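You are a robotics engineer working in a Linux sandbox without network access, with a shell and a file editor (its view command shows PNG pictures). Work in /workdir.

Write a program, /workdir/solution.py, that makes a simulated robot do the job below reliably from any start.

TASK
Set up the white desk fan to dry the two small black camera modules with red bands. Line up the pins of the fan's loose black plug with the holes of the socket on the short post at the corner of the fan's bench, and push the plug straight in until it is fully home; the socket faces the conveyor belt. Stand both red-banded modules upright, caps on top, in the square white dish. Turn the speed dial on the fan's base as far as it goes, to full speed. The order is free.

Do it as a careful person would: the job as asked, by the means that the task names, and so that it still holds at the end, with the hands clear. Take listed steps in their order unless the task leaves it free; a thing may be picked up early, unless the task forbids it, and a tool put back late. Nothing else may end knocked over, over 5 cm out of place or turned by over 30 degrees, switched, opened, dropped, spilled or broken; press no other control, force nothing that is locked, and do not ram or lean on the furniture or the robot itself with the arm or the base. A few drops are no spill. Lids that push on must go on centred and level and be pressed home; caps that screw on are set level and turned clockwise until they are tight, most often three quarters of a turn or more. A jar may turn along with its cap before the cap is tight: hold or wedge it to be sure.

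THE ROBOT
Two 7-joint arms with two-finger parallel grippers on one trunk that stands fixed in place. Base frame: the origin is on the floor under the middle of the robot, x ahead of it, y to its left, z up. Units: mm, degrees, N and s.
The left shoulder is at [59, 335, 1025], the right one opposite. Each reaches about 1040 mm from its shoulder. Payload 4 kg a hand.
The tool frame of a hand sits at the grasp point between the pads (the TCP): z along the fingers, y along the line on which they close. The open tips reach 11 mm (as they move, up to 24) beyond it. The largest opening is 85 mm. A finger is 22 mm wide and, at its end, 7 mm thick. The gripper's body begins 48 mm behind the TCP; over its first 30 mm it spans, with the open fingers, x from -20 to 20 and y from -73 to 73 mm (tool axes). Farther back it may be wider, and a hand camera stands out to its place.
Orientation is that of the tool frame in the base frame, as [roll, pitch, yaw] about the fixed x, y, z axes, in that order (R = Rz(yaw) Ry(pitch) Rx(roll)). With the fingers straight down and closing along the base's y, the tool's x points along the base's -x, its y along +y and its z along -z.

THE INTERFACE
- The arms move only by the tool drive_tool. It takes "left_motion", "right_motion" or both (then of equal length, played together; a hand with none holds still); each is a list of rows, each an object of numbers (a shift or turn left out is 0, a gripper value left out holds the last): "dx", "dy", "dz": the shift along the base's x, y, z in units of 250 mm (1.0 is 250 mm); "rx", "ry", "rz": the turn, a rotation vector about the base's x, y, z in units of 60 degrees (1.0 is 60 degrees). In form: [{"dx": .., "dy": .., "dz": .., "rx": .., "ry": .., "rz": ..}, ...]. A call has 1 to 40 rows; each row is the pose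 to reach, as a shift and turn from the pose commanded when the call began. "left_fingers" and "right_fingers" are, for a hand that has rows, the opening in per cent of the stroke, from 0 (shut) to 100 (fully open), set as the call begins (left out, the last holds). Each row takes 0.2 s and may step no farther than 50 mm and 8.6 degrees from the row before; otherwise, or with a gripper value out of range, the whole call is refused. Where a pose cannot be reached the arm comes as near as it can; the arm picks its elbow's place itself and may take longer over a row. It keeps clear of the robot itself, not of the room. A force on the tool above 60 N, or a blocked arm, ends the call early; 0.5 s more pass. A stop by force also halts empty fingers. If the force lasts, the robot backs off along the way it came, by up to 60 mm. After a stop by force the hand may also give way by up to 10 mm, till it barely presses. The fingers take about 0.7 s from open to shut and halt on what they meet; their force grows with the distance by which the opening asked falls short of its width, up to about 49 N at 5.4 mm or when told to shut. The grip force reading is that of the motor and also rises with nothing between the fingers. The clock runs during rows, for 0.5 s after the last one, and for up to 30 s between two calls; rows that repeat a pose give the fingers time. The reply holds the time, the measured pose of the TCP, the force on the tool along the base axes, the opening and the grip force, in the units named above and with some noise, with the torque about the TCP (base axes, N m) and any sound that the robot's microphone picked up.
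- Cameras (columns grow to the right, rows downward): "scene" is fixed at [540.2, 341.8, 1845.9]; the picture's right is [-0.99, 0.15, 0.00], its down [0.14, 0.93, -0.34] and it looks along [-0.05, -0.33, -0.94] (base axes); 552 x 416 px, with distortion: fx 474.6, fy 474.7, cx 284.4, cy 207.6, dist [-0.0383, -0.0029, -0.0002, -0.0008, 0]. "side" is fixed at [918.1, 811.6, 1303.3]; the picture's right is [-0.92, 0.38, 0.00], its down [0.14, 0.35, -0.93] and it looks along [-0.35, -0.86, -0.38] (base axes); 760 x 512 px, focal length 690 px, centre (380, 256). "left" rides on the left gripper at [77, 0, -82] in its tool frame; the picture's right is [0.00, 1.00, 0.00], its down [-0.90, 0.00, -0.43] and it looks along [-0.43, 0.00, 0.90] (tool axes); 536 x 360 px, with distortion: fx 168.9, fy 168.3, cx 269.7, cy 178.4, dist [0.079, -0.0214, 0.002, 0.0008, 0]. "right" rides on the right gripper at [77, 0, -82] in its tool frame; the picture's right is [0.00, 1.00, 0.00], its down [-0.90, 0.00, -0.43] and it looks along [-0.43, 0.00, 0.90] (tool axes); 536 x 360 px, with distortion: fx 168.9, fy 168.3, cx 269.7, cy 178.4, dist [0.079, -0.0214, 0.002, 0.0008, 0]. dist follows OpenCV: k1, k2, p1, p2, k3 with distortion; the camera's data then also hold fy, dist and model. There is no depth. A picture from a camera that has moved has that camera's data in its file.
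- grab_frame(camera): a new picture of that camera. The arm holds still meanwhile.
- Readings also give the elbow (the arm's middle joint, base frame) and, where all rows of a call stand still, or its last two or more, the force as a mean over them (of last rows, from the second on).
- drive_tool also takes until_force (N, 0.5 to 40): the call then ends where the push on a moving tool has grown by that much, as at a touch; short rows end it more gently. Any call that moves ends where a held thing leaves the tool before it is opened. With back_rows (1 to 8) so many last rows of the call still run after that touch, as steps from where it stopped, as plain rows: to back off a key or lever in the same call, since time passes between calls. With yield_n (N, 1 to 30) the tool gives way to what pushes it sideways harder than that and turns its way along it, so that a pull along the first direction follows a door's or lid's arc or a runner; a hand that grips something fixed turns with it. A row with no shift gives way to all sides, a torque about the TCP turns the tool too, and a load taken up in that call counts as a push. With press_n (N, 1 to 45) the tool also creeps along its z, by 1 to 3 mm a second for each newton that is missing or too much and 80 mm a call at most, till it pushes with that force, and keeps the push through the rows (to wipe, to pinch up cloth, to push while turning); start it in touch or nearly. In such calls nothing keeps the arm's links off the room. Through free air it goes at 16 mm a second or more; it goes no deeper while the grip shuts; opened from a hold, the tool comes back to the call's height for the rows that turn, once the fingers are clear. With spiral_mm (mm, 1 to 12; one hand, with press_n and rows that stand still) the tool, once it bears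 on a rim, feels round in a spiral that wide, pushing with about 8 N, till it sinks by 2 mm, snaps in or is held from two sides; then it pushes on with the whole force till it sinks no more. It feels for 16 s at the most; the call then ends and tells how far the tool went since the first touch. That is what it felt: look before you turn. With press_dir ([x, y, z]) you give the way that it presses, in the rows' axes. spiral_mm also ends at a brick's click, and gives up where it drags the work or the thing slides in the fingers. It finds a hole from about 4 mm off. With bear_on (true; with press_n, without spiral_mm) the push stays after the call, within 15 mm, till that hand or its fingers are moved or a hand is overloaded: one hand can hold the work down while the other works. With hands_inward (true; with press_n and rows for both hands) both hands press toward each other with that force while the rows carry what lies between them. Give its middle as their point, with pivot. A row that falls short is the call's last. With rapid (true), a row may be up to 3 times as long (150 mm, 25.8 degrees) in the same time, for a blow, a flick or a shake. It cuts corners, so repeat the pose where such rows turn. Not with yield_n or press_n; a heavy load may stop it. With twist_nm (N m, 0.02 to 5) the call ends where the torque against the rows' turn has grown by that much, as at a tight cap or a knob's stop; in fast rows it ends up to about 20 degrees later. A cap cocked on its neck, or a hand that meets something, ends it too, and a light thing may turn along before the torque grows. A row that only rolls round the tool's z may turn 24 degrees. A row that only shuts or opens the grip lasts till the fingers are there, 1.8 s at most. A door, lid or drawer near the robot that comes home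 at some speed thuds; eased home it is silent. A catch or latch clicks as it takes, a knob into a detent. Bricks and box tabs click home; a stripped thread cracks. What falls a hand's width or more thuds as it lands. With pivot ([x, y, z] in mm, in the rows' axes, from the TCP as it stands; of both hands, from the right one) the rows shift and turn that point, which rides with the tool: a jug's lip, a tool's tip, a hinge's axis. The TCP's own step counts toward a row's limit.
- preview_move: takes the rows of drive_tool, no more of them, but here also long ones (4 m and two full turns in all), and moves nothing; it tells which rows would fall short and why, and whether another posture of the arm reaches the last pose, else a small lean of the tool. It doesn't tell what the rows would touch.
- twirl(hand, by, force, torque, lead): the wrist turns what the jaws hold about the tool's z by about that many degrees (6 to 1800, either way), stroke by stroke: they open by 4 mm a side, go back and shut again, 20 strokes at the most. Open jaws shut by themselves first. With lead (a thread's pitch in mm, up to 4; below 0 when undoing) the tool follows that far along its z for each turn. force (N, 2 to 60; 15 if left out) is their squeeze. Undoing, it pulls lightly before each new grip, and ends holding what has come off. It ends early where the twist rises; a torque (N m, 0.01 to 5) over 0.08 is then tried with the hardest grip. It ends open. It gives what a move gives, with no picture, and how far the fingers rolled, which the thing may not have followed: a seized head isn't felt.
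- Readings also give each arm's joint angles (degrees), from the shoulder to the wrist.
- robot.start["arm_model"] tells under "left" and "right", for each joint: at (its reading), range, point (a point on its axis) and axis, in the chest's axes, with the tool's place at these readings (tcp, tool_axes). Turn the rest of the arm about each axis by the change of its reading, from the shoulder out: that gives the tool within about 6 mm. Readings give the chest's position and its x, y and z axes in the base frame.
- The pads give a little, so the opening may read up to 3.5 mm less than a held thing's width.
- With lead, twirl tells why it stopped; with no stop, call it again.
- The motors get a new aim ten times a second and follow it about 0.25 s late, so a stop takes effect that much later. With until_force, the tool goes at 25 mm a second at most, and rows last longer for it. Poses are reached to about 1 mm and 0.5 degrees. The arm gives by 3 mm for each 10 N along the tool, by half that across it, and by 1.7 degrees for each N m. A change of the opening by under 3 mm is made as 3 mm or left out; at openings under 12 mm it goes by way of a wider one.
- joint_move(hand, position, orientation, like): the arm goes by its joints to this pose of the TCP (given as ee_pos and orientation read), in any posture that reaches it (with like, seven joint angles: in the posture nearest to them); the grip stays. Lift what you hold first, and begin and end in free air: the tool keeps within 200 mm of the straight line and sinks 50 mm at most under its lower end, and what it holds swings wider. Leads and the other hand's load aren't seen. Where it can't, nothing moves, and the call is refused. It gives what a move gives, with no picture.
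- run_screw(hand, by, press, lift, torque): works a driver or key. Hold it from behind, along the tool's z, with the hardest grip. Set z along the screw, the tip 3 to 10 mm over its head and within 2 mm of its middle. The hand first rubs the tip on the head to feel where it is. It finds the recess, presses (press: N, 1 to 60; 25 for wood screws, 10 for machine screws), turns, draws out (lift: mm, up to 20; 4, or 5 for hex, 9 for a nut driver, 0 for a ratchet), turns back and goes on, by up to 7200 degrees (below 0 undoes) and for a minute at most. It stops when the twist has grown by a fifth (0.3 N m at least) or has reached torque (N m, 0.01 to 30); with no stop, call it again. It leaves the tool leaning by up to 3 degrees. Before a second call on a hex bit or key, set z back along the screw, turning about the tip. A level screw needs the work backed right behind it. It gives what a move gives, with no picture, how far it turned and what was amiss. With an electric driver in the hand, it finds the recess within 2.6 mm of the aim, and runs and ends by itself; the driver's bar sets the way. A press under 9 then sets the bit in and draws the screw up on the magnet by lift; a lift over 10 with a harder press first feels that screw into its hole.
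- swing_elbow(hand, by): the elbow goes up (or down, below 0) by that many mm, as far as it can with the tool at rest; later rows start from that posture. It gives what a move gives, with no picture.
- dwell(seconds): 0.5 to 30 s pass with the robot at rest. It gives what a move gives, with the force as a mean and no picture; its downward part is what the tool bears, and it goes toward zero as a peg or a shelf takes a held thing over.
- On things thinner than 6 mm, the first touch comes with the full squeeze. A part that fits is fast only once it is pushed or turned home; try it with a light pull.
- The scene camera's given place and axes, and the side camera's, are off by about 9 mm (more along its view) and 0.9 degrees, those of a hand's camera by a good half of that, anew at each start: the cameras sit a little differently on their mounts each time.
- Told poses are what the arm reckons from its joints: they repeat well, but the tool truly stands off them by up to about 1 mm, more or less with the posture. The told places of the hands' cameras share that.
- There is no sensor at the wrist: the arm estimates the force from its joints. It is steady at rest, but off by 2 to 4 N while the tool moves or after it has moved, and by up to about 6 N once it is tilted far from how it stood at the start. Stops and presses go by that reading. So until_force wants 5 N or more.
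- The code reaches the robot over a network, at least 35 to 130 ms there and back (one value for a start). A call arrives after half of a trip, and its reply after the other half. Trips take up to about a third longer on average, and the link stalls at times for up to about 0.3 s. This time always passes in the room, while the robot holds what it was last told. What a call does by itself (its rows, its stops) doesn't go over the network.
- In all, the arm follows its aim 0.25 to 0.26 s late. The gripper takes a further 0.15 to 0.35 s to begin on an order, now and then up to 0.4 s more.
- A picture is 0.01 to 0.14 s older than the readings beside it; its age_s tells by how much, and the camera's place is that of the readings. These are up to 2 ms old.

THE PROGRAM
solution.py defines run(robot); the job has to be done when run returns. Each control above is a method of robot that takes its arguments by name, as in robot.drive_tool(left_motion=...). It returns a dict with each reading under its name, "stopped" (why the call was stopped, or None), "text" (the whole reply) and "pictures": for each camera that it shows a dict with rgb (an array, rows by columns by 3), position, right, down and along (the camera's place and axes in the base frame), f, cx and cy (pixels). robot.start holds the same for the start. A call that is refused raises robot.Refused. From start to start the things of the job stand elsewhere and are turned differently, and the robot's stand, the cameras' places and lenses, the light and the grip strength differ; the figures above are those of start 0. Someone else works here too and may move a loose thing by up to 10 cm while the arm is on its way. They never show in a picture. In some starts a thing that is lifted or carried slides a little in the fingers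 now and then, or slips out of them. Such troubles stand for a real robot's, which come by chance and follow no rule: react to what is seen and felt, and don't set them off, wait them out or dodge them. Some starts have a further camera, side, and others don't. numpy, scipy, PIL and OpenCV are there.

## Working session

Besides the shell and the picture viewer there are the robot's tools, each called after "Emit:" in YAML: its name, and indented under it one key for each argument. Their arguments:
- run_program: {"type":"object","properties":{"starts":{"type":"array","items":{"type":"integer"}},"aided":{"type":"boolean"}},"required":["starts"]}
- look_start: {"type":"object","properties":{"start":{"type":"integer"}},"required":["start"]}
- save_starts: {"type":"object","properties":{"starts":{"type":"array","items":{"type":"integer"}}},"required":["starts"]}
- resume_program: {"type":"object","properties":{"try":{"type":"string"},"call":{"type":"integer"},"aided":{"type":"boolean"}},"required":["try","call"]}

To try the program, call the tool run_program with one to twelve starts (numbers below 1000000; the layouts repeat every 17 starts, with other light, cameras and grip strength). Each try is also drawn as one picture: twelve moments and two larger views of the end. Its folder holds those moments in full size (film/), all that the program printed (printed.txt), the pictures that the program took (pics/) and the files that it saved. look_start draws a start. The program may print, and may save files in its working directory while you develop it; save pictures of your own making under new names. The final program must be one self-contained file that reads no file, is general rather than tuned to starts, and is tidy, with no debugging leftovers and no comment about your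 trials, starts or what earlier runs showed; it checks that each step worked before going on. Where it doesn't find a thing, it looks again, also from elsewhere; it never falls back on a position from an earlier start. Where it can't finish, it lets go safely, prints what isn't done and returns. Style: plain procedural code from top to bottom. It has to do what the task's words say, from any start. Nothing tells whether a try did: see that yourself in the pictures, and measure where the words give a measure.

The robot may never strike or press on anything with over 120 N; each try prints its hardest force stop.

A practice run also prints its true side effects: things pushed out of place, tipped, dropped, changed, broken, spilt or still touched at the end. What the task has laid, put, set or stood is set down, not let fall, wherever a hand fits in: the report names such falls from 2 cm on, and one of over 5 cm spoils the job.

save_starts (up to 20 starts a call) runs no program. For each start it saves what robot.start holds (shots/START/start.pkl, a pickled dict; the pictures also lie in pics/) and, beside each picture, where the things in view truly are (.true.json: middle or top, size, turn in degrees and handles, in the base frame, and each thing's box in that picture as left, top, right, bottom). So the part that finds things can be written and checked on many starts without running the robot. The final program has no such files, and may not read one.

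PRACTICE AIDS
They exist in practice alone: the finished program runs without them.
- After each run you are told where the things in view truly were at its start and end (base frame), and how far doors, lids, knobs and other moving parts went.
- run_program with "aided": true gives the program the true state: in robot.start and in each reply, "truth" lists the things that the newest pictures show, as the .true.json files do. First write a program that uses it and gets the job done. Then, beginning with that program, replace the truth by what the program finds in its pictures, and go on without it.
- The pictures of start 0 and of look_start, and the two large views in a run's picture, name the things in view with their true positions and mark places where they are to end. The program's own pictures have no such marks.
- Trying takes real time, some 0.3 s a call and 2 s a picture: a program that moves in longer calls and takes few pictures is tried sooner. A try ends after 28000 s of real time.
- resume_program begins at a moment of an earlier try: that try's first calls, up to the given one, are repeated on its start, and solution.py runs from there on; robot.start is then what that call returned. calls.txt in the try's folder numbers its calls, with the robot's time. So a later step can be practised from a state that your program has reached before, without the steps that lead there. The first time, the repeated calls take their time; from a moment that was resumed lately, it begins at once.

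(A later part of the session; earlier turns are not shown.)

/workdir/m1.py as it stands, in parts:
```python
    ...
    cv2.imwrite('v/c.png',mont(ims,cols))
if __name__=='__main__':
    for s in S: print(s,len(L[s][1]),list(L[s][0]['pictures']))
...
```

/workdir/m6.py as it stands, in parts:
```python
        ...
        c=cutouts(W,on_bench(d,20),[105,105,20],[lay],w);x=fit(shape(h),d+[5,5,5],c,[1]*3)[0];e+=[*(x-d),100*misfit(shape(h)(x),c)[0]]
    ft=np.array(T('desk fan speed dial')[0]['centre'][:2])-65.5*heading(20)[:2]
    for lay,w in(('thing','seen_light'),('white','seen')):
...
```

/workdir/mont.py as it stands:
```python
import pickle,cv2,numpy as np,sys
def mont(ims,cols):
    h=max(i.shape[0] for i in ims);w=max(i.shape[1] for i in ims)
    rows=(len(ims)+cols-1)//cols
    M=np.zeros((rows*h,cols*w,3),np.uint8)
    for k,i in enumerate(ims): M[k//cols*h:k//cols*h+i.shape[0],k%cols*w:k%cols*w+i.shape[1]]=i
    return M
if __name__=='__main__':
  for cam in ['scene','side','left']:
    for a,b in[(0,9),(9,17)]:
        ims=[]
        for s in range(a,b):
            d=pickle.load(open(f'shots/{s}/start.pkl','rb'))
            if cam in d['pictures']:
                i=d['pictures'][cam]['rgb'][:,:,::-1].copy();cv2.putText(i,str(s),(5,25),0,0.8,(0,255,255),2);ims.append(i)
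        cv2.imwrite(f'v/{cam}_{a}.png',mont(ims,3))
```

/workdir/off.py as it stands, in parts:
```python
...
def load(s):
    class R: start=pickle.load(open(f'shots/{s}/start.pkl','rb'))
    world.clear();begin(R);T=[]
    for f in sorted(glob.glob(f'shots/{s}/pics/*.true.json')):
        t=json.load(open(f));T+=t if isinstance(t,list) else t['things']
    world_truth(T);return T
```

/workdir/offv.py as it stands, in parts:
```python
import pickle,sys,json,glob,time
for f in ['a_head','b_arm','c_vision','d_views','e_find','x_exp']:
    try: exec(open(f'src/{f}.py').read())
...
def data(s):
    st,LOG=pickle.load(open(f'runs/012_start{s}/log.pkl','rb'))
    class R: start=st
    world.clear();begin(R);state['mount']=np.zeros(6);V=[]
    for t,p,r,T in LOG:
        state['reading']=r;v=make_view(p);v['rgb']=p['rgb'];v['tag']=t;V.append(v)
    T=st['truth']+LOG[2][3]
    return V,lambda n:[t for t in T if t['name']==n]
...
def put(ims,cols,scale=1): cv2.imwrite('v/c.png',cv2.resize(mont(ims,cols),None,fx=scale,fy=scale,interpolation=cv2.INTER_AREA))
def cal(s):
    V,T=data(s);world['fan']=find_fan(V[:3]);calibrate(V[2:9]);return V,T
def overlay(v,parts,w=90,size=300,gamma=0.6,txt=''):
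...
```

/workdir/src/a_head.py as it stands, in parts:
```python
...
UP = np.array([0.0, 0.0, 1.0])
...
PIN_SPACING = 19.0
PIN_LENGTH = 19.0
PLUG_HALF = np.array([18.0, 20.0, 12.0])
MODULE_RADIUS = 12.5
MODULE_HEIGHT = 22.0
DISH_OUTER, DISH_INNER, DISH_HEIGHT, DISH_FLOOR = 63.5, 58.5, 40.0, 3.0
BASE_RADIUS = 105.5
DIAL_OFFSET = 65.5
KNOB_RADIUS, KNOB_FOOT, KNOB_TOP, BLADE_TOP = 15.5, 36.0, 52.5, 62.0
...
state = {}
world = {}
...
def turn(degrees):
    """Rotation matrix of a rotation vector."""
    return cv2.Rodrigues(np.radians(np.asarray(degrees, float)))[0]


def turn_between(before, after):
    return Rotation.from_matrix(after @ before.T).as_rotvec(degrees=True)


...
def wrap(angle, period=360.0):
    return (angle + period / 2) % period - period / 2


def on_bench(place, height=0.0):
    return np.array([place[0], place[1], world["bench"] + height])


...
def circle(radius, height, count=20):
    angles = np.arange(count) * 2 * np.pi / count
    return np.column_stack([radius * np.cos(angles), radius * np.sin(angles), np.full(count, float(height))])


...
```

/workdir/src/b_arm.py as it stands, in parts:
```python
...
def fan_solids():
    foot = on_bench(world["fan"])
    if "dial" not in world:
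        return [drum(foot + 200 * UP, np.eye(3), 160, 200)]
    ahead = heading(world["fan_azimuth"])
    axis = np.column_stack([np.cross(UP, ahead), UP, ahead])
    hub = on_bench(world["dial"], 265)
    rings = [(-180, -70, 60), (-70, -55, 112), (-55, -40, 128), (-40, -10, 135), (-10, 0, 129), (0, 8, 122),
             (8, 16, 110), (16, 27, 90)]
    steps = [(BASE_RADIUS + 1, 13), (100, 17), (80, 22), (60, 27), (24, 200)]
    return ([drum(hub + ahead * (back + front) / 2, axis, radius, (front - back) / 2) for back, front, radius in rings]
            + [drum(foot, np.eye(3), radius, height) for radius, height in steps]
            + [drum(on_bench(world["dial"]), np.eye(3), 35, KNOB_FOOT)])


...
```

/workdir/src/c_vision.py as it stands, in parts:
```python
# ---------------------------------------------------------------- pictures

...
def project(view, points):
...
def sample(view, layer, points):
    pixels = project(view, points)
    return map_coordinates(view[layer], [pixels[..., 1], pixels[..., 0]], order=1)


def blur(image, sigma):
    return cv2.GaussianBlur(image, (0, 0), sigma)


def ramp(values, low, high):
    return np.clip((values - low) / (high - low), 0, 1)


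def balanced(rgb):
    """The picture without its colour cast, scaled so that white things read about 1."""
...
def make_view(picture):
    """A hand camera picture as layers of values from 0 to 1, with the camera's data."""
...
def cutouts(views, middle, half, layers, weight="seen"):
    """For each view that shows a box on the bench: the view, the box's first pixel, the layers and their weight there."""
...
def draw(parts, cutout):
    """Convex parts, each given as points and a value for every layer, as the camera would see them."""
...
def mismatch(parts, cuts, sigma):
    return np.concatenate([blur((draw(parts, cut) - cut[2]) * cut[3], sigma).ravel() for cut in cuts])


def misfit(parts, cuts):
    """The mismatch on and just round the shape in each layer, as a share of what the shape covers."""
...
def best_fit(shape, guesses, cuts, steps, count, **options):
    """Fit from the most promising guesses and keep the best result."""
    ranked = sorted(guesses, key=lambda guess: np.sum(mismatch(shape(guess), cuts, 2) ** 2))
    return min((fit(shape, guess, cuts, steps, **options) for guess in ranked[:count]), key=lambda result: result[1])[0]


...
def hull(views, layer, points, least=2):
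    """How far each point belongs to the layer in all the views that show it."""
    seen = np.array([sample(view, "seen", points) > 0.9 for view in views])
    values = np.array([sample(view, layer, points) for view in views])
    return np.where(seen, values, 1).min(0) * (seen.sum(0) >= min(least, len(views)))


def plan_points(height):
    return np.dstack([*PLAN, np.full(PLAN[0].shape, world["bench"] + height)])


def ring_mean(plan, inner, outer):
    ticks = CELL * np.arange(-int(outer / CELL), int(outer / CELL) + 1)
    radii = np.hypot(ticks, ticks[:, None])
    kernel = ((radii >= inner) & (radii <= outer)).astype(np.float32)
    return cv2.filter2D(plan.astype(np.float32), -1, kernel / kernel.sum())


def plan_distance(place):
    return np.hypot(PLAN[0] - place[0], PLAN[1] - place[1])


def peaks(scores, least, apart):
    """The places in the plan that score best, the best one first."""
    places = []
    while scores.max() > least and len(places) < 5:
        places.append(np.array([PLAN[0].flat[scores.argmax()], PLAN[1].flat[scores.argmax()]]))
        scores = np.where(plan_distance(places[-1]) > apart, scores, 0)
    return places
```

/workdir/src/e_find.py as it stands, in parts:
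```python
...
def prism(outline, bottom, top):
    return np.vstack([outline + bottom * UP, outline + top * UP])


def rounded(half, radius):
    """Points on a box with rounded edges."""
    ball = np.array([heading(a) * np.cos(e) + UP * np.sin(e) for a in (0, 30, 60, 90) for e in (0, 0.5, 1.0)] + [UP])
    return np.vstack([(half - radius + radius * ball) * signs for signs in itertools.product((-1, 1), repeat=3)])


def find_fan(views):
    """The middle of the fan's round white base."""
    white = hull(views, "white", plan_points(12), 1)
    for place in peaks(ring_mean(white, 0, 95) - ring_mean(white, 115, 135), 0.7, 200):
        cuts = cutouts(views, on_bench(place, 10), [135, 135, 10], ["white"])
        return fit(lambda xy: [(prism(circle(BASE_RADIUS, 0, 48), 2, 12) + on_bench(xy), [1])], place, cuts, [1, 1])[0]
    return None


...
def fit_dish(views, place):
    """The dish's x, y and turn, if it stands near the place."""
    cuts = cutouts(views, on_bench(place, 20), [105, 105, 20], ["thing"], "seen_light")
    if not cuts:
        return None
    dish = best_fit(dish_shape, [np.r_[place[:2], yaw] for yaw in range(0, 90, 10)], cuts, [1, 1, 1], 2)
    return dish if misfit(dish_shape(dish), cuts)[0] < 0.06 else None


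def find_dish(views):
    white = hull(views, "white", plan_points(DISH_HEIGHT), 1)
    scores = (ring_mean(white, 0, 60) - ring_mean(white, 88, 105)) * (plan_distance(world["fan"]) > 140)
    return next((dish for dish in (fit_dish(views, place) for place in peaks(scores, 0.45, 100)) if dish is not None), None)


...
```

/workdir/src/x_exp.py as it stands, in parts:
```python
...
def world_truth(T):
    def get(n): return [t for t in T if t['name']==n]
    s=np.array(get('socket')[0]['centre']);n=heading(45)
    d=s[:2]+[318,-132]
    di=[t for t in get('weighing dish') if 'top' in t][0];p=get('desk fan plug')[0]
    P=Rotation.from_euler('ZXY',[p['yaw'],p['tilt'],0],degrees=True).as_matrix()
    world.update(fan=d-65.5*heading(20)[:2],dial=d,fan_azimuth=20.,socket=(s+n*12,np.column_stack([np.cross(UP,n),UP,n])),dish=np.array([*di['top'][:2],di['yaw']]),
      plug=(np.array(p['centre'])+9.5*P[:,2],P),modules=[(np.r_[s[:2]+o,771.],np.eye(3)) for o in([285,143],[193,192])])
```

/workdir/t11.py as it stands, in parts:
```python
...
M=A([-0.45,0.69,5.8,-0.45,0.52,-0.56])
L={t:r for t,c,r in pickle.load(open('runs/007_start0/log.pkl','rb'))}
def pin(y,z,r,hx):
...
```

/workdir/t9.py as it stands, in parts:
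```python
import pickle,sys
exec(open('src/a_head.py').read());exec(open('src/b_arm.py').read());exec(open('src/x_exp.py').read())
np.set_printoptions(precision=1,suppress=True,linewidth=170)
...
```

```bash
cd /workdir && python - <<'E'
s=open('src/e_find.py').read()
s=s.replace('''        cuts = cutouts(views, on_bench(place, 10), [135, 135, 10], ["white"])
        return fit(lambda xy: [(prism(circle(BASE_RADIUS, 0, 48), 2, 12) + on_bench(xy), [1])], place, cuts, [1, 1])[0]
''','''        return fit(base_shape, place, cutouts(views, on_bench(place, 10), [135, 135, 10], ["white"]), [1, 1])[0]
''')
s=s.replace('''def find_fan(views):''','''def base_shape(place):
    return [(prism(circle(radius, 0, 48), 3, top) + on_bench(place), [1]) for radius, top in ((BASE_RADIUS, 15), (20, 150))]


def find_fan(views):''')
s=s.replace("< 0.06 else","< 0.05 else")
open('src/e_find.py','w').write(s)
s=open('src/a_head.py').read()
s=s.replace("63.5, 58.5","64.5, 58.5").replace("BASE_RADIUS = 105.5","BASE_RADIUS = 104.0").replace("DIAL_OFFSET = 65.5","DIAL_OFFSET = 64.5")
open('src/a_head.py','w').write(s)
s=open('src/b_arm.py').read()
s=s.replace("(BASE_RADIUS + 1, 13)","(BASE_RADIUS + 2, 13)")
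open('src/b_arm.py','w').write(s)
E
cat > src/f_small.py <<'E'
# ---------------------------------------------------------------- the modules and the plug

def placed(parts, pose):
    return [(points @ pose[1].T + pose[0], values) for points, values in parts]


def pose_of(values):
    return values[:3], turn(values[3:])


def values_of(pose):
    return np.r_[pose[0], turn_between(np.eye(3), pose[1])]


def lowest(parts):
    return min(points[:, 2].min() for points, _ in parts)


def resting(parts, place, axes, floor=0.0):
    """The pose in which the thing touches the floor when turned this way."""
    return on_bench(place, floor - lowest(placed(parts, (np.zeros(3), axes)))), axes


def module_parts():
    """About its middle, with z toward the cap; the second layer is red."""
    return [(prism(circle(MODULE_RADIUS, 0), -11, -4), [1, 1]), (prism(circle(MODULE_RADIUS - 0.3, 0), -4, 10), [1, 0])]


def plug_parts():
    """About the middle of its body, with the pins toward -z and the cord toward -y."""
    pin = prism(circle(2, 0, 8), -PLUG_HALF[2] - PIN_LENGTH, -PLUG_HALF[2])
    sleeve = prism(circle(5, 0, 12), -PLUG_HALF[1] - 13, 0)[:, [0, 2, 1]]
    return [(points, [1]) for points in (rounded(PLUG_HALF, 5), sleeve, pin + [PIN_SPACING / 2, 0, 0],
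                                         pin - [PIN_SPACING / 2, 0, 0])]


def in_dish(place):
    dish = world["dish"]
    return np.abs((on_bench(place) - on_bench(dish)) @ turn(dish[2] * UP)).max() < DISH_INNER


def module_places(views):
    """Places with something of a module's size and some red."""
    dark = hull(views, "dark", plan_points(12))
    red = np.max([sample(view, "red", plan_points(6)) * sample(view, "seen", plan_points(6)) for view in views], axis=0)
    scores = (ring_mean(dark, 0, 11) - ring_mean(dark, 22, 30)) * ramp(ring_mean(red, 0, 18), 0.0, 0.08)
    return peaks(scores * (plan_distance(world["fan"]) > BASE_RADIUS), 0.2, 20)


def fit_module(views, place):
    """The pose of the module near the place, be it upright, upside down or on its side; None if there is none."""
    floor, layer = (DISH_FLOOR, "dark") if in_dish(place) else (0.0, "thing")
    parts, cuts = module_parts(), cutouts(views, on_bench(place, 12), [28, 28, 16], [layer, "red"])
    if not cuts:
        return None
    results = []
    for tilt, yaws in ((0, [0]), (180, [0]), (90, range(0, 360, 30))):
        def pose(values):
            return resting(parts, values, turn(values[2] * UP) @ turn([0, tilt, 0]), floor)

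        best = best_fit(lambda values: placed(parts, pose(values)), [np.r_[place[:2], yaw] for yaw in yaws], cuts,
                        [0.7, 0.7, 3], 3)
        results.append((np.sum(mismatch(placed(parts, pose(best)), cuts, 0.8) ** 2), pose(best)))
    module = min(results, key=lambda result: result[0])[1]
    state['dbg']=np.array([r[0] for r in results]),misfit(placed(parts, module), cuts)
    return module


def plug_places(views):
    """Places within the cord's reach with something dark of the plug's size."""
    points = [plan_points(height) for height in (16, 32)]
    body = np.max([hull(views, "thing", layer) - hull(views, "white", layer) for layer in points], axis=0)
    scores = ring_mean(body, 0, 17) - 0.8 * ring_mean(body, 36, 46)
    return peaks(scores * (abs(plan_distance(world["fan"]) - 265) < 160), 0.4, 35)


def fit_plug(views, place, guess=None):
    """The pose of the plug near the place, however it lies, or near a guessed pose; None if it is not there."""
    parts, cuts = plug_parts(), cutouts(views, on_bench(place, 24), [44, 44, 26], ["thing"], "seen_dark")
    if not cuts:
        return None
    tilts = ([0, 0, 0], [-25, 0, 0], [25, 0, 0], [-75, 0, 0], [180, 0, 0], [0, 90, 0], [0, -90, 0])
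    guesses = [guess] if guess else [resting(parts, place, turn(yaw * UP) @ turn(tilt))
                                     for yaw in range(0, 360, 30) for tilt in tilts]

    def shape(values):
        return placed(parts, pose_of(values))

    best = best_fit(shape, [values_of(pose) for pose in guesses], cuts, [0.6] * 3 + [1.5] * 3, 12,
                    prior=lambda values: [lowest(shape(values)) - world["bench"]])
    state['dbg']=misfit(shape(best), cuts),lowest(shape(best)) - world["bench"]
    return pose_of(best)
E
sed -i "s/'e_find',/'e_find','f_small',/" offv.py
cat > m7.py <<'E'
exec(open('offv.py').read())
np.set_printoptions(precision=2);ims=[]
for s in S:
    V,T=cal(s);world['dish']=find_dish(V[1:3]);M=[np.array(T('socket')[0]['centre'][:2])+o for o in([285,143],[193,192])]
    p=T('desk fan plug')[0];P=Rotation.from_euler('ZXY',[p['yaw'],p['tilt'],0],degrees=True).as_matrix();pc=np.array(p['centre'])+9.5*P[:,2]
    mp=module_places(V[1:3]);pp=plug_places(V[1:3])
    print(s,'mods',[min((x-m for m in M),key=np.linalg.norm) for x in mp],'plugs',[x-pc[:2] for x in pp])
    t=time.time();m=fit_module(V[12:14],M[0]+[4,-4]);print('   mod',m[0][:2]-M[0],m[1][2,2].round(),state['dbg'],round(time.time()-t,1))
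    t=time.time();g=fit_plug(V[9:12],pc[:2]+[4,-4]);print('   plug',(g[0]-pc)@P,Rotation.from_matrix(g[1]).as_euler('ZXY',degrees=True),p['yaw'],p['tilt'],state['dbg'],round(time.time()-t,1))
    ims+=[overlay(V[i],placed(plug_parts(),g),90,200,txt=str(s)) for i in(9,10,11)]+[overlay(V[12],placed(module_parts(),m),50,200)]
put(ims,8)
E
python m7.py
```

```text
17 mods [array([-4.,  0.]), array([  95., -627.]), array([ 455., -627.]), array([-152., -307.]), array([ -67., -435.])] plugs [array([-4.16, -1.53]), array([277.84,  -7.53]), array([262.84, -58.53]), array([ -91.16, -199.53]), array([-226.16, -352.53])]
   mod [-1.39  0.1 ] 1.0 (array([  98.55, 1476.16,  590.65], dtype=float32), array([0.07, 0.69], dtype=float32)) 0.3
   plug [ 0.28 -0.86 -0.19] [-83.72  20.42  -0.13] -83.0 24 (array([0.05], dtype=float32), np.float64(-2.4219451995539885)) 2.5
19 mods [array([-1., -1.]), array([ 1., -5.]), array([ 410., -280.]), array([ 308., -409.]), array([ 365., -499.])] plugs [array([-2.67, -7.76]), array([ -98.67, -241.76]), array([ 270.33, -577.76]), array([-233.67, -391.76]), array([ 198.33, -505.76])]
   mod [-0.86 -0.14] 1.0 (array([  97.97, 1386.14,  565.55], dtype=float32), array([0.08, 0.64], dtype=float32)) 0.3
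   plug [ 0.9  -0.91 -0.18] [-47.82   7.83   0.74] -47.0 11 (array([0.05], dtype=float32), np.float64(-2.559435009483309)) 2.0
21 mods [array([-288., -470.]), array([-291., -449.]), array([-282., -428.]), array([-5.,  2.]), array([ 307., -406.])] plugs [array([ 2.85, -1.83]), array([-465.15, -355.83]), array([-426.15, -277.83]), array([ 206.85, -319.83]), array([   5.85, -490.83])]
   mod [-1.68  0.01] 1.0 (array([ 549.96, 1884.37, 1054.8 ], dtype=float32), array([0.08, 0.64], dtype=float32)) 0.2
   plug [-0.43 -0.61  0.26] [-159.3    27.28   -0.17] -159.0 33 (array([0.04], dtype=float32), np.float64(-3.606594789223891)) 2.4
23 mods [array([ 418., -568.]), array([-5., -1.]), array([ 307., -394.]), array([ 400., -277.]), array([-294., -452.])] plugs [array([ 370.85, -170.84]), array([ 340.85, -224.84]), array([ -88.15, -245.84]), array([ 283.85, -587.84]), array([ 445.85, -365.84])]
   mod [-1.06  0.35] 1.0 (array([ 104.14, 1414.2 ,  565.54], dtype=float32), array([0.07, 0.73], dtype=float32)) 0.3
   plug [ 0.28 -1.11 -0.96] [83.24  0.3   6.14] 82.0 7 (array([0.05], dtype=float32), np.float64(-2.9351260715616263)) 1.9
24 mods [array([-7.,  0.]), array([-308., -457.]), array([ 527., -627.]), array([ 425., -282.]), array([-284., -415.])] plugs [array([ 4.13, -2.84]), array([-289.87, -173.84]), array([-427.87, -326.84]), array([ 250.13, -293.84]), array([-379.87, -239.84])]
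   mod [-2.21  0.72] 1.0 (array([  97.15, 1264.63,  523.18], dtype=float32), array([0.07, 0.81], dtype=float32)) 0.3
   plug [-0.57  0.08 -0.9 ] [68.9  11.72  4.28] 68.0 19 (array([0.07], dtype=float32), np.float64(-3.3343965488921867)) 2.0
27 mods [array([-2., -1.]), array([-288., -470.]), array([-243., -365.]), array([  -8., -493.]), array([-3., -2.])] plugs [array([ 3.  , -2.75]), array([-273.  , -176.75]), array([ 102.  , -518.75]), array([-408.  , -332.75]), array([ 261.  , -296.75])]
   mod [-0.97  0.02] 1.0 (array([ 108.81, 1420.85,  573.81], dtype=float32), array([0.09, 0.54], dtype=float32)) 0.3
   plug [ 0.43 -1.01 -0.76] [24.26  9.93  1.13] 24.0 15 (array([0.04], dtype=float32), np.float64(-2.2922372026627045)) 2.3
29 mods [array([-5.,  2.]), array([-288., -458.]), array([-279., -476.]), array([ -71., -433.]), array([-240., -359.])] plugs [array([ 349.48, -434.07]), array([-169.52, -236.07]), array([-34.52, -92.07]), array([ 265.48, -350.07]), array([397.48,  60.93])]
   mod [-2.26 -0.11] 1.0 (array([ 114.  , 1414.34,  603.39], dtype=float32), array([0.06, 0.81], dtype=float32)) 0.3
   plug [ 0.41 -0.95 -0.23] [165.06  11.23  -1.3 ] 166.0 13 (array([0.05], dtype=float32), np.float64(-0.8511025831030565)) 1.8
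30 mods [array([-2., -1.]), array([-1.,  3.]), array([ 503., -627.]), array([ 527., -585.]), array([-278., -427.])] plugs [array([-5., -1.]), array([ 427., -166.]), array([ -53., -241.]), array([ 370., -376.]), array([ 481., -130.])]
   mod [-0.88  0.88] 1.0 (array([  90.27, 1277.06,  528.6 ], dtype=float32), array([0.08, 0.7 ], dtype=float32)) 0.3
   plug [ 0.27 -0.89 -0.15] [71.08 -5.97  5.72] 70.0 0 (array([0.03], dtype=float32), np.float64(-2.039668973583275)) 2.2
32 mods [array([-7.,  1.]), array([-5., -3.]), array([-239., -366.]), array([-269., -402.]), array([ 302., -401.])] plugs [array([ 311.16, -471.96]), array([   2.16, -204.96]), array([425.16,  50.04]), array([-135.84, -357.96]), array([ 8.16, -0.96])]
   mod [-2.54  0.58] 1.0 (array([1001.99, 2259.3 , 1442.14], dtype=float32), array([0.08, 0.8 ], dtype=float32)) 0.3
   plug [-0.12 -1.4  -0.16] [-77.28  -5.09  -8.21] -76.0 1 (array([0.07], dtype=float32), np.float64(-2.3276144458201316)) 2.2
```

View /workdir/v/c.png

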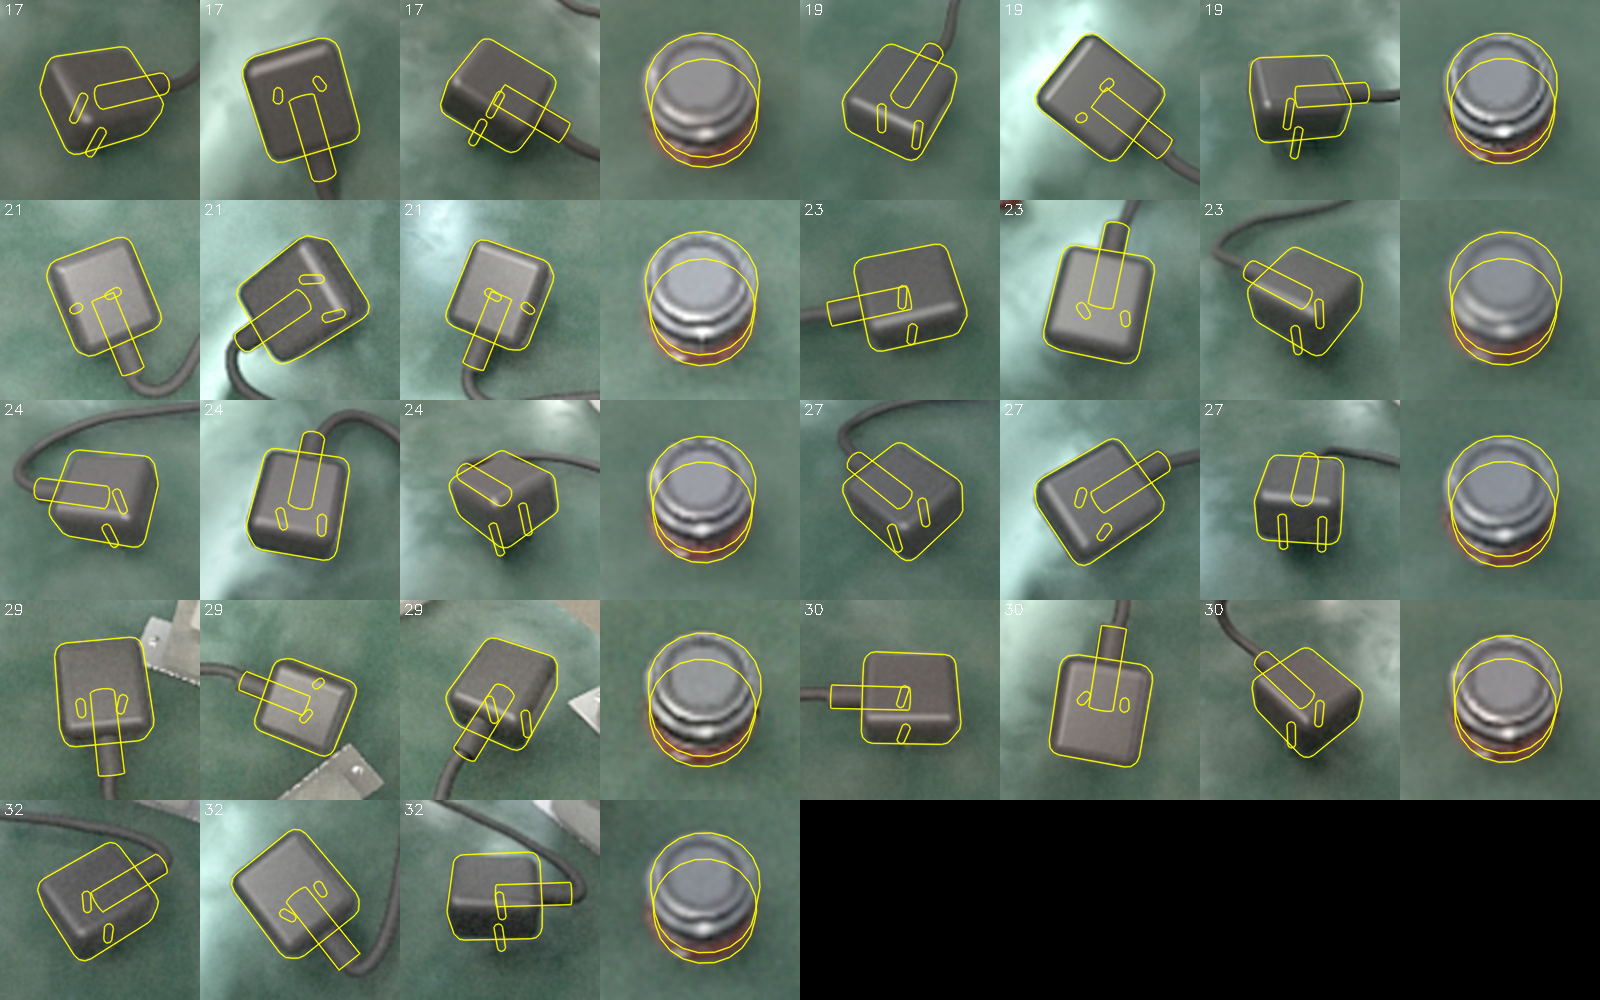

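```bash
cd /workdir && cat > m8.py <<'E'
exec(open('offv.py').read())
np.set_printoptions(precision=1)
D=[]
for s in S:
    V,T=cal(s);world['dish']=find_dish(V[1:3])
    p=T('desk fan plug')[0];P=Rotation.from_euler('ZXY',[p['yaw'],p['tilt'],0],degrees=True).as_matrix();pc=np.array(p['centre'])+9.5*P[:,2]
    D.append((s,V[9:12],state['mount'].copy(),world['bench'],p,pc,P))
pickle.dump(D,open('v/plugdata.pkl','wb'))
ims=[]
for s,V,m,b,p,pc,P in D[::2]:
    state['mount']=m
    for v in V:
        c=project(v,pc).astype(int);a=np.s_[c[1]-40:c[1]+40,c[0]-40:c[0]+40]
        r,g,b=cv2.split(balanced(v['rgb']));ratio=blur(g-r,.5)/(blur(g+r,.5)+.03)
        for im in((v['rgb'][a][...,::-1]/255.)**.6,v['thing'][a],ratio[a]/.35):
            im=(np.clip(im,0,1)*255).astype(np.uint8);im=im if im.ndim==3 else np.dstack([im]*3);ims.append(cv2.resize(im,(176,176),interpolation=cv2.INTER_CUBIC))
put(ims,9)
E
python m8.py
```

```text
(no output)
```

View /workdir/v/c.png

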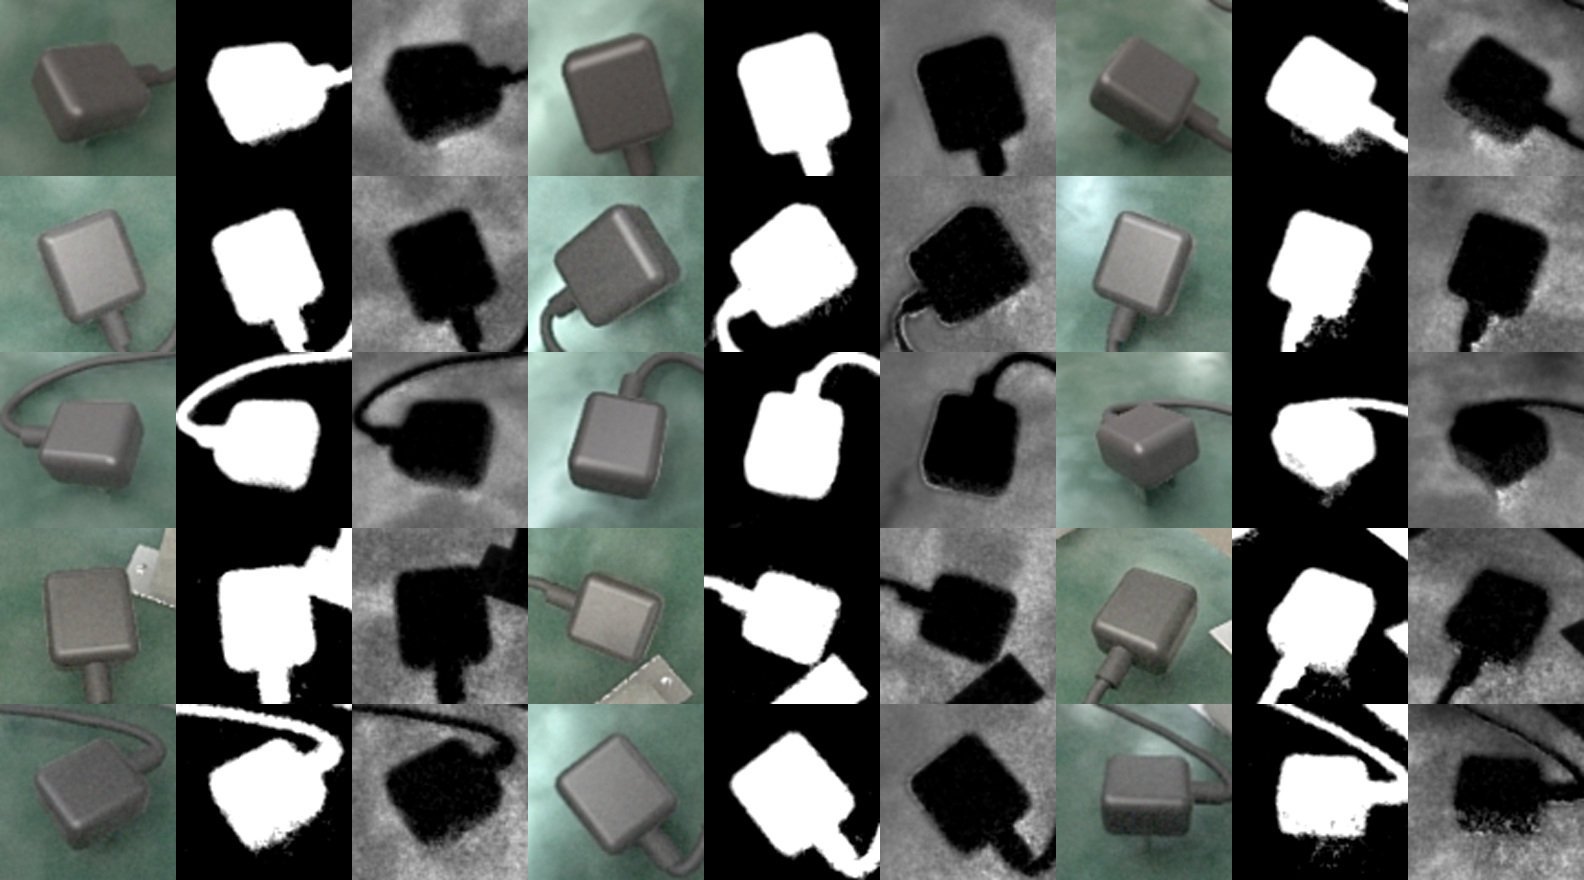

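```bash
cd /workdir && cat > m9.py <<'E'
exec(open('offv.py').read())
np.set_printoptions(precision=1)
data(17);D=pickle.load(open('v/plugdata.pkl','rb'))
def parts_(g=0,r=5,bz=0,r0=5,r1=4.2,bl=13,h=0):
    sleeve=np.vstack([circle(r0+g,-20,12),circle(r1+g,-20-bl,12)])[:,[0,2,1]]+[0,0,bz]
    return [(rounded(PLUG_HALF+g+[0,0,h],r+g),[1]),(sleeve,[1])]
def run(name,mk,extra,steps,layer='thing',w='seen_dark',prep=None,pri=1,near=0):
    out=[]
    for s,V,m,b,p,pc,P in D:
        state['mount']=m;world['bench']=b
        if prep:[prep(v) for v in V]
        cuts=cutouts(V,on_bench(pc,24),[44,44,26],[layer],w)
        sh=lambda x:placed(mk(*x[6:]),pose_of(x[:6]))
        x0=np.r_[values_of((pc,P)),extra]
        if near:cuts=[c[:3]+(c[3]*(cv2.dilate(draw(sh(x0),c)[...,0],np.ones((near,near)))>.3)[...,None],) for c in cuts]
        x=fit(sh,x0,cuts,[.6]*3+[1.5]*3+steps,sigmas=(1.5,.8),prior=lambda x:[pri*(lowest(placed(plug_parts(),pose_of(x[:6])))-b)])[0]
        g=pose_of(x[:6]);e=Rotation.from_matrix(g[1]).as_euler('ZXY',degrees=True)
        out.append(np.r_[(g[0]-pc)@P,wrap(e[0]-p['yaw']),p['tilt'],e[1:],np.degrees(np.arccos(g[1][2,2]))-p['tilt'],lowest(placed(plug_parts(),g))-b,x[6:]])
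    out=np.array(out);print(name,'rms tilt',np.sqrt((out[:,7]**2).mean()).round(1),'mean',out.mean(0),'sd',out.std(0)[:4]);return out
if __name__=='__main__':
    print(run('nopins',parts_,[],[]))
    run('grow',parts_,[0],[.3])
    print(run('all',parts_,[0,5,0,5,4.2],[.3,.6,.5,.3,.3]))
    def prep(v):
        r,g,b=cv2.split(balanced(v['rgb']));gr=blur(g-r,.5);loc=cv2.dilate(blur(gr,1),np.ones((7,7)))
        v['w']=v['seen_dark']*ramp(cv2.dilate(blur(gr,1),np.ones((5,5))),.03,.09)
        ratio=gr/(blur(g+r,.5)+.03);v['t2']=1-ramp(ratio/np.maximum(cv2.dilate(blur(ratio,1),np.ones((7,7))),.07),.25,.75)
    run('ratio',parts_,[0],[.3],'t2',prep=prep)
    run('weight',parts_,[0],[.3],'thing','w',prep=prep)
E
python m9.py
```

```text
nopins rms tilt 4.8 mean [ 0.1 -0.8  0.   0.1 13.7  8.6  1.1 -2.7 -1.9] sd [0.5 0.5 0.4 0.6]
[[-0.2 -0.7  0.6 -0.2 24.  20.1  6.1 -3.1 -2.4]
 [ 0.8 -0.8 -0.  -0.7 11.   7.   1.7 -3.8 -2.6]
 [-0.4 -0.6  0.3 -0.1 33.  26.4 -1.  -6.5 -3.9]
 [ 0.4 -1.3 -0.8  0.8  7.   1.1  1.8 -4.9 -2.1]
 [-0.4  0.3 -0.2  0.9 19.  12.1  0.5 -6.8 -2.1]
 [ 0.4 -0.9 -0.4  0.5 15.   9.5  1.1 -5.5 -2. ]
 [ 0.3 -0.9 -0.2 -0.5 13.  10.7 -2.  -2.1 -1. ]
 [ 0.4 -0.8  0.2  0.7  0.  -5.3  1.3  5.4 -1.1]
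 [-0.7 -1.4  0.7 -0.4  1.  -4.   0.4  3.  -0.4]]
grow rms tilt 5.0 mean [ 0.1 -0.5  0.6  0.1 13.7  8.9  0.4 -2.6 -1.2 -0.4] sd [0.5 0.6 0.3 0.7]
all rms tilt 3.6 mean [ 0.2 -0.4  0.6  0.  13.7 14.9  0.1  1.6 -0.7 -0.1  6.5  3.7  4.7  6.4] sd [0.5 0.5 0.5 0.6]
[[-0.1 -0.5  0.7 -0.1 24.  25.3  0.6  1.3 -0.7 -0.2  6.3  2.4  5.3  6.8]
 [ 0.7 -0.4  0.2 -1.  11.  14.6  0.   3.6 -1.5 -0.2  5.8  4.8  4.6  6.4]
 [-0.3 -0.2  1.6 -0.2 33.  38.  -0.1  5.   0.6  0.   6.8  6.6  5.2  5.7]
 [ 0.9 -0.7  0.7  0.2  7.   7.2  2.2  0.5 -0.5 -0.5  6.3  2.8  5.   6.1]
 [-0.2  0.9  0.2  0.3 19.  14.8  2.8 -3.9 -1.6  0.1  7.4  0.8  2.6  6.4]
 [ 0.4 -0.5 -0.3  0.  15.  14.1  0.9 -0.9 -1.4 -0.3  5.6  3.8  5.3  6. ]
 [ 0.4 -1.1  1.1 -0.9 13.  11.4 -3.  -1.2  0.2  0.1  7.  -0.6  5.1  5.9]
 [ 0.7 -0.5  0.8  0.4  0.   1.4  1.7  2.2 -0.6 -0.1  6.2  4.6  5.   5.8]
 [-0.8 -1.   1.   1.2  1.   7.3 -4.3  7.5 -0.5 -0.1  6.9  8.3  4.2  8. ]]
ratio rms tilt 6.3 mean [ 0.1 -0.7  1.1 -0.1 13.7  9.2  0.5 -1.3 -1.  -1. ] sd [0.5 0.5 1.  1. ]
weight rms tilt 3.5 mean [ 0.2 -0.2  0.7  0.2 13.7 11.   0.5 -1.8 -0.9 -0.6] sd [0.6 0.6 0.5 0.8]
```

```bash
cd /workdir && cat > m10.py <<'E'
__name__='x';exec(open('m9.py').read())
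def prep(v):
    r,g,b=cv2.split(balanced(v['rgb']));gr=blur(g-r,.5)
    v['w']=v['seen_dark']*ramp(cv2.dilate(blur(gr,1),np.ones((5,5))),.03,.09)
for bz in(2,3):
  for r0,r1,bl in((5.3,5.3,13),(5.5,4.5,13),(5.3,5.3,11)):
    o=run(f'bz{bz} {r0} {r1} {bl}',lambda:parts_(-.1,6.3,bz,r0,r1,bl),[],[]);print('    ',o[:,5]-o[:,4],o[:,6])
o=run('w',lambda:parts_(-.3,6,2,5.3,5.3,12),[],[],'thing','w',prep=prep);print('    ',o[:,5]-o[:,4],o[:,6])
o=run('near',lambda:parts_(-.1,6.3,2.5,5.3,5.3,12),[],[],near=3);print('    ',o[:,5]-o[:,4],o[:,6])
o=run('nopri',lambda:parts_(-.1,6.3,2.5,5.3,5.3,12),[],[],pri=0);print('    ',o[:,5]-o[:,4],o[:,6])
E
python m10.py
```

```text
bz2 5.3 5.3 13 rms tilt 2.0 mean [ 0.2 -0.5  0.5 -0.1 13.7 12.3  0.7 -0.4 -1. ] sd [0.5 0.5 0.5 0.5]
     [-0.7 -0.4 -1.7 -1.9 -2.8 -2.7  2.2 -2.6 -2. ] [ 1.5  0.8 -0.2  2.9  1.9  0.3 -2.2  1.9 -1. ]
bz2 5.5 4.5 13 rms tilt 2.6 mean [ 0.2 -0.5  0.6 -0.1 13.7 11.7  0.5 -0.9 -1. ] sd [0.5 0.5 0.5 0.7]
     [-1.3 -1.2 -1.6 -3.  -3.3 -4.7  2.4 -3.2 -2. ] [ 1.6  0.7 -0.   2.1  0.8  1.1 -2.   1.5 -1.3]
bz2 5.3 5.3 11 rms tilt 2.7 mean [ 0.2 -0.6  0.7 -0.1 13.7 11.8  0.  -1.  -0.9] sd [0.5 0.5 0.5 0.8]
     [-1.  -1.4 -1.7 -2.3 -4.5 -4.4  2.6 -2.3 -1.5] [ 2.1  0.1 -0.1  0.9  1.   0.9 -3.3  0.4 -1.7]
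bz3 5.3 5.3 13 rms tilt 1.9 mean [ 0.2 -0.6  0.6 -0.1 13.7 13.7  0.3  0.3 -0.8] sd [0.5 0.5 0.5 0.5]
     [ 0.8  0.8  0.  -0.1 -2.3 -2.2  4.1 -0.5 -0.6] [-0.1  0.1 -0.6  3.8  1.5  1.5 -3.2 -0.1 -0.1]
bz3 5.5 4.5 13 rms tilt 2.0 mean [ 0.2 -0.6  0.6 -0.1 13.7 13.3  0.2  0.1 -0.9] sd [0.5 0.5 0.5 0.7]
     [ 0.1  0.5 -0.7 -0.7 -2.5 -2.6  4.2 -1.3 -0.5] [ 1.   0.1 -0.7  2.4  1.7  0.7 -3.5  0.8 -0.5]
bz3 5.3 5.3 11 rms tilt 2.1 mean [ 0.2 -0.6  0.6 -0.1 13.7 13.3  0.2 -0.2 -0.8] sd [0.6 0.5 0.6 0.7]
     [ 0.3  0.1 -0.3 -0.8 -3.6 -2.6  4.2 -0.3 -0. ] [ 0.7  0.2 -0.1  2.6  0.8  0.5 -3.   0.1  0.2]
w rms tilt 1.5 mean [ 0.2 -0.3  0.6  0.1 13.7 12.7 -0.1 -0.5 -0.8] sd [0.6 0.4 0.6 0.5]
     [-0.7  0.8 -2.  -2.3 -1.8 -1.3  0.5 -1.7 -0.3] [ 0.5  0.3 -0.6  0.2  0.1  0.5 -1.2 -1.3  0.8]
near rms tilt 1.4 mean [ 0.2 -0.4  0.5  0.  13.7 13.6  0.5  0.4 -0.9] sd [0.5 0.4 0.5 0.5]
     [ 0.6  1.   0.7 -0.1 -1.7 -1.8  2.1 -1.2 -0.2] [ 0.9  0.   0.1  3.2  0.2  0.8 -2.2  1.8 -0.3]
nopri rms tilt 2.6 mean [ 0.1 -0.6  0.5 -0.  13.7 12.5  1.  -0.3 -1.2] sd [0.5 0.5 0.6 0.6]
     [-0.2 -0.2 -2.  -1.6 -4.2 -3.8  4.  -1.8 -0.8] [ 2.8 -0.7 -0.5  4.9  2.5  1.2 -3.   2.6 -0.5]
```

```bash
cd /workdir && cat > m11.py <<'E'
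exec(open('offv.py').read())
ims=[]
def crop(v,P,w=50,size=200):
    c=project(v,P).astype(int);a=np.s_[c[1]-w//2:c[1]+w//2,c[0]-w//2:c[0]+w//2]
    return cv2.resize(v['rgb'][a][...,::-1],(size,size),interpolation=cv2.INTER_CUBIC)
for s in S:
    V,T=cal(s);d=np.array(T('desk fan speed dial')[0]['centre']);ims+=[crop(V[i],d) for i in(16,17)]
V,T=cal(17)
for t,c,r in pickle.load(open('runs/007_start0/log.pkl','rb')):
    if c=='left':
        state['reading']=r['rd'];state['mount']=np.array([-0.45,0.69,5.8,-0.45,0.52,-0.56]);v=make_view(r['pictures']['left']);v['rgb']=r['pictures']['left']['rgb'];ims.append(crop(v,np.array([705,-98,807.]),80));print(t)
put(ims,8)
E
python m11.py
```

```text
a
b
c
d
```

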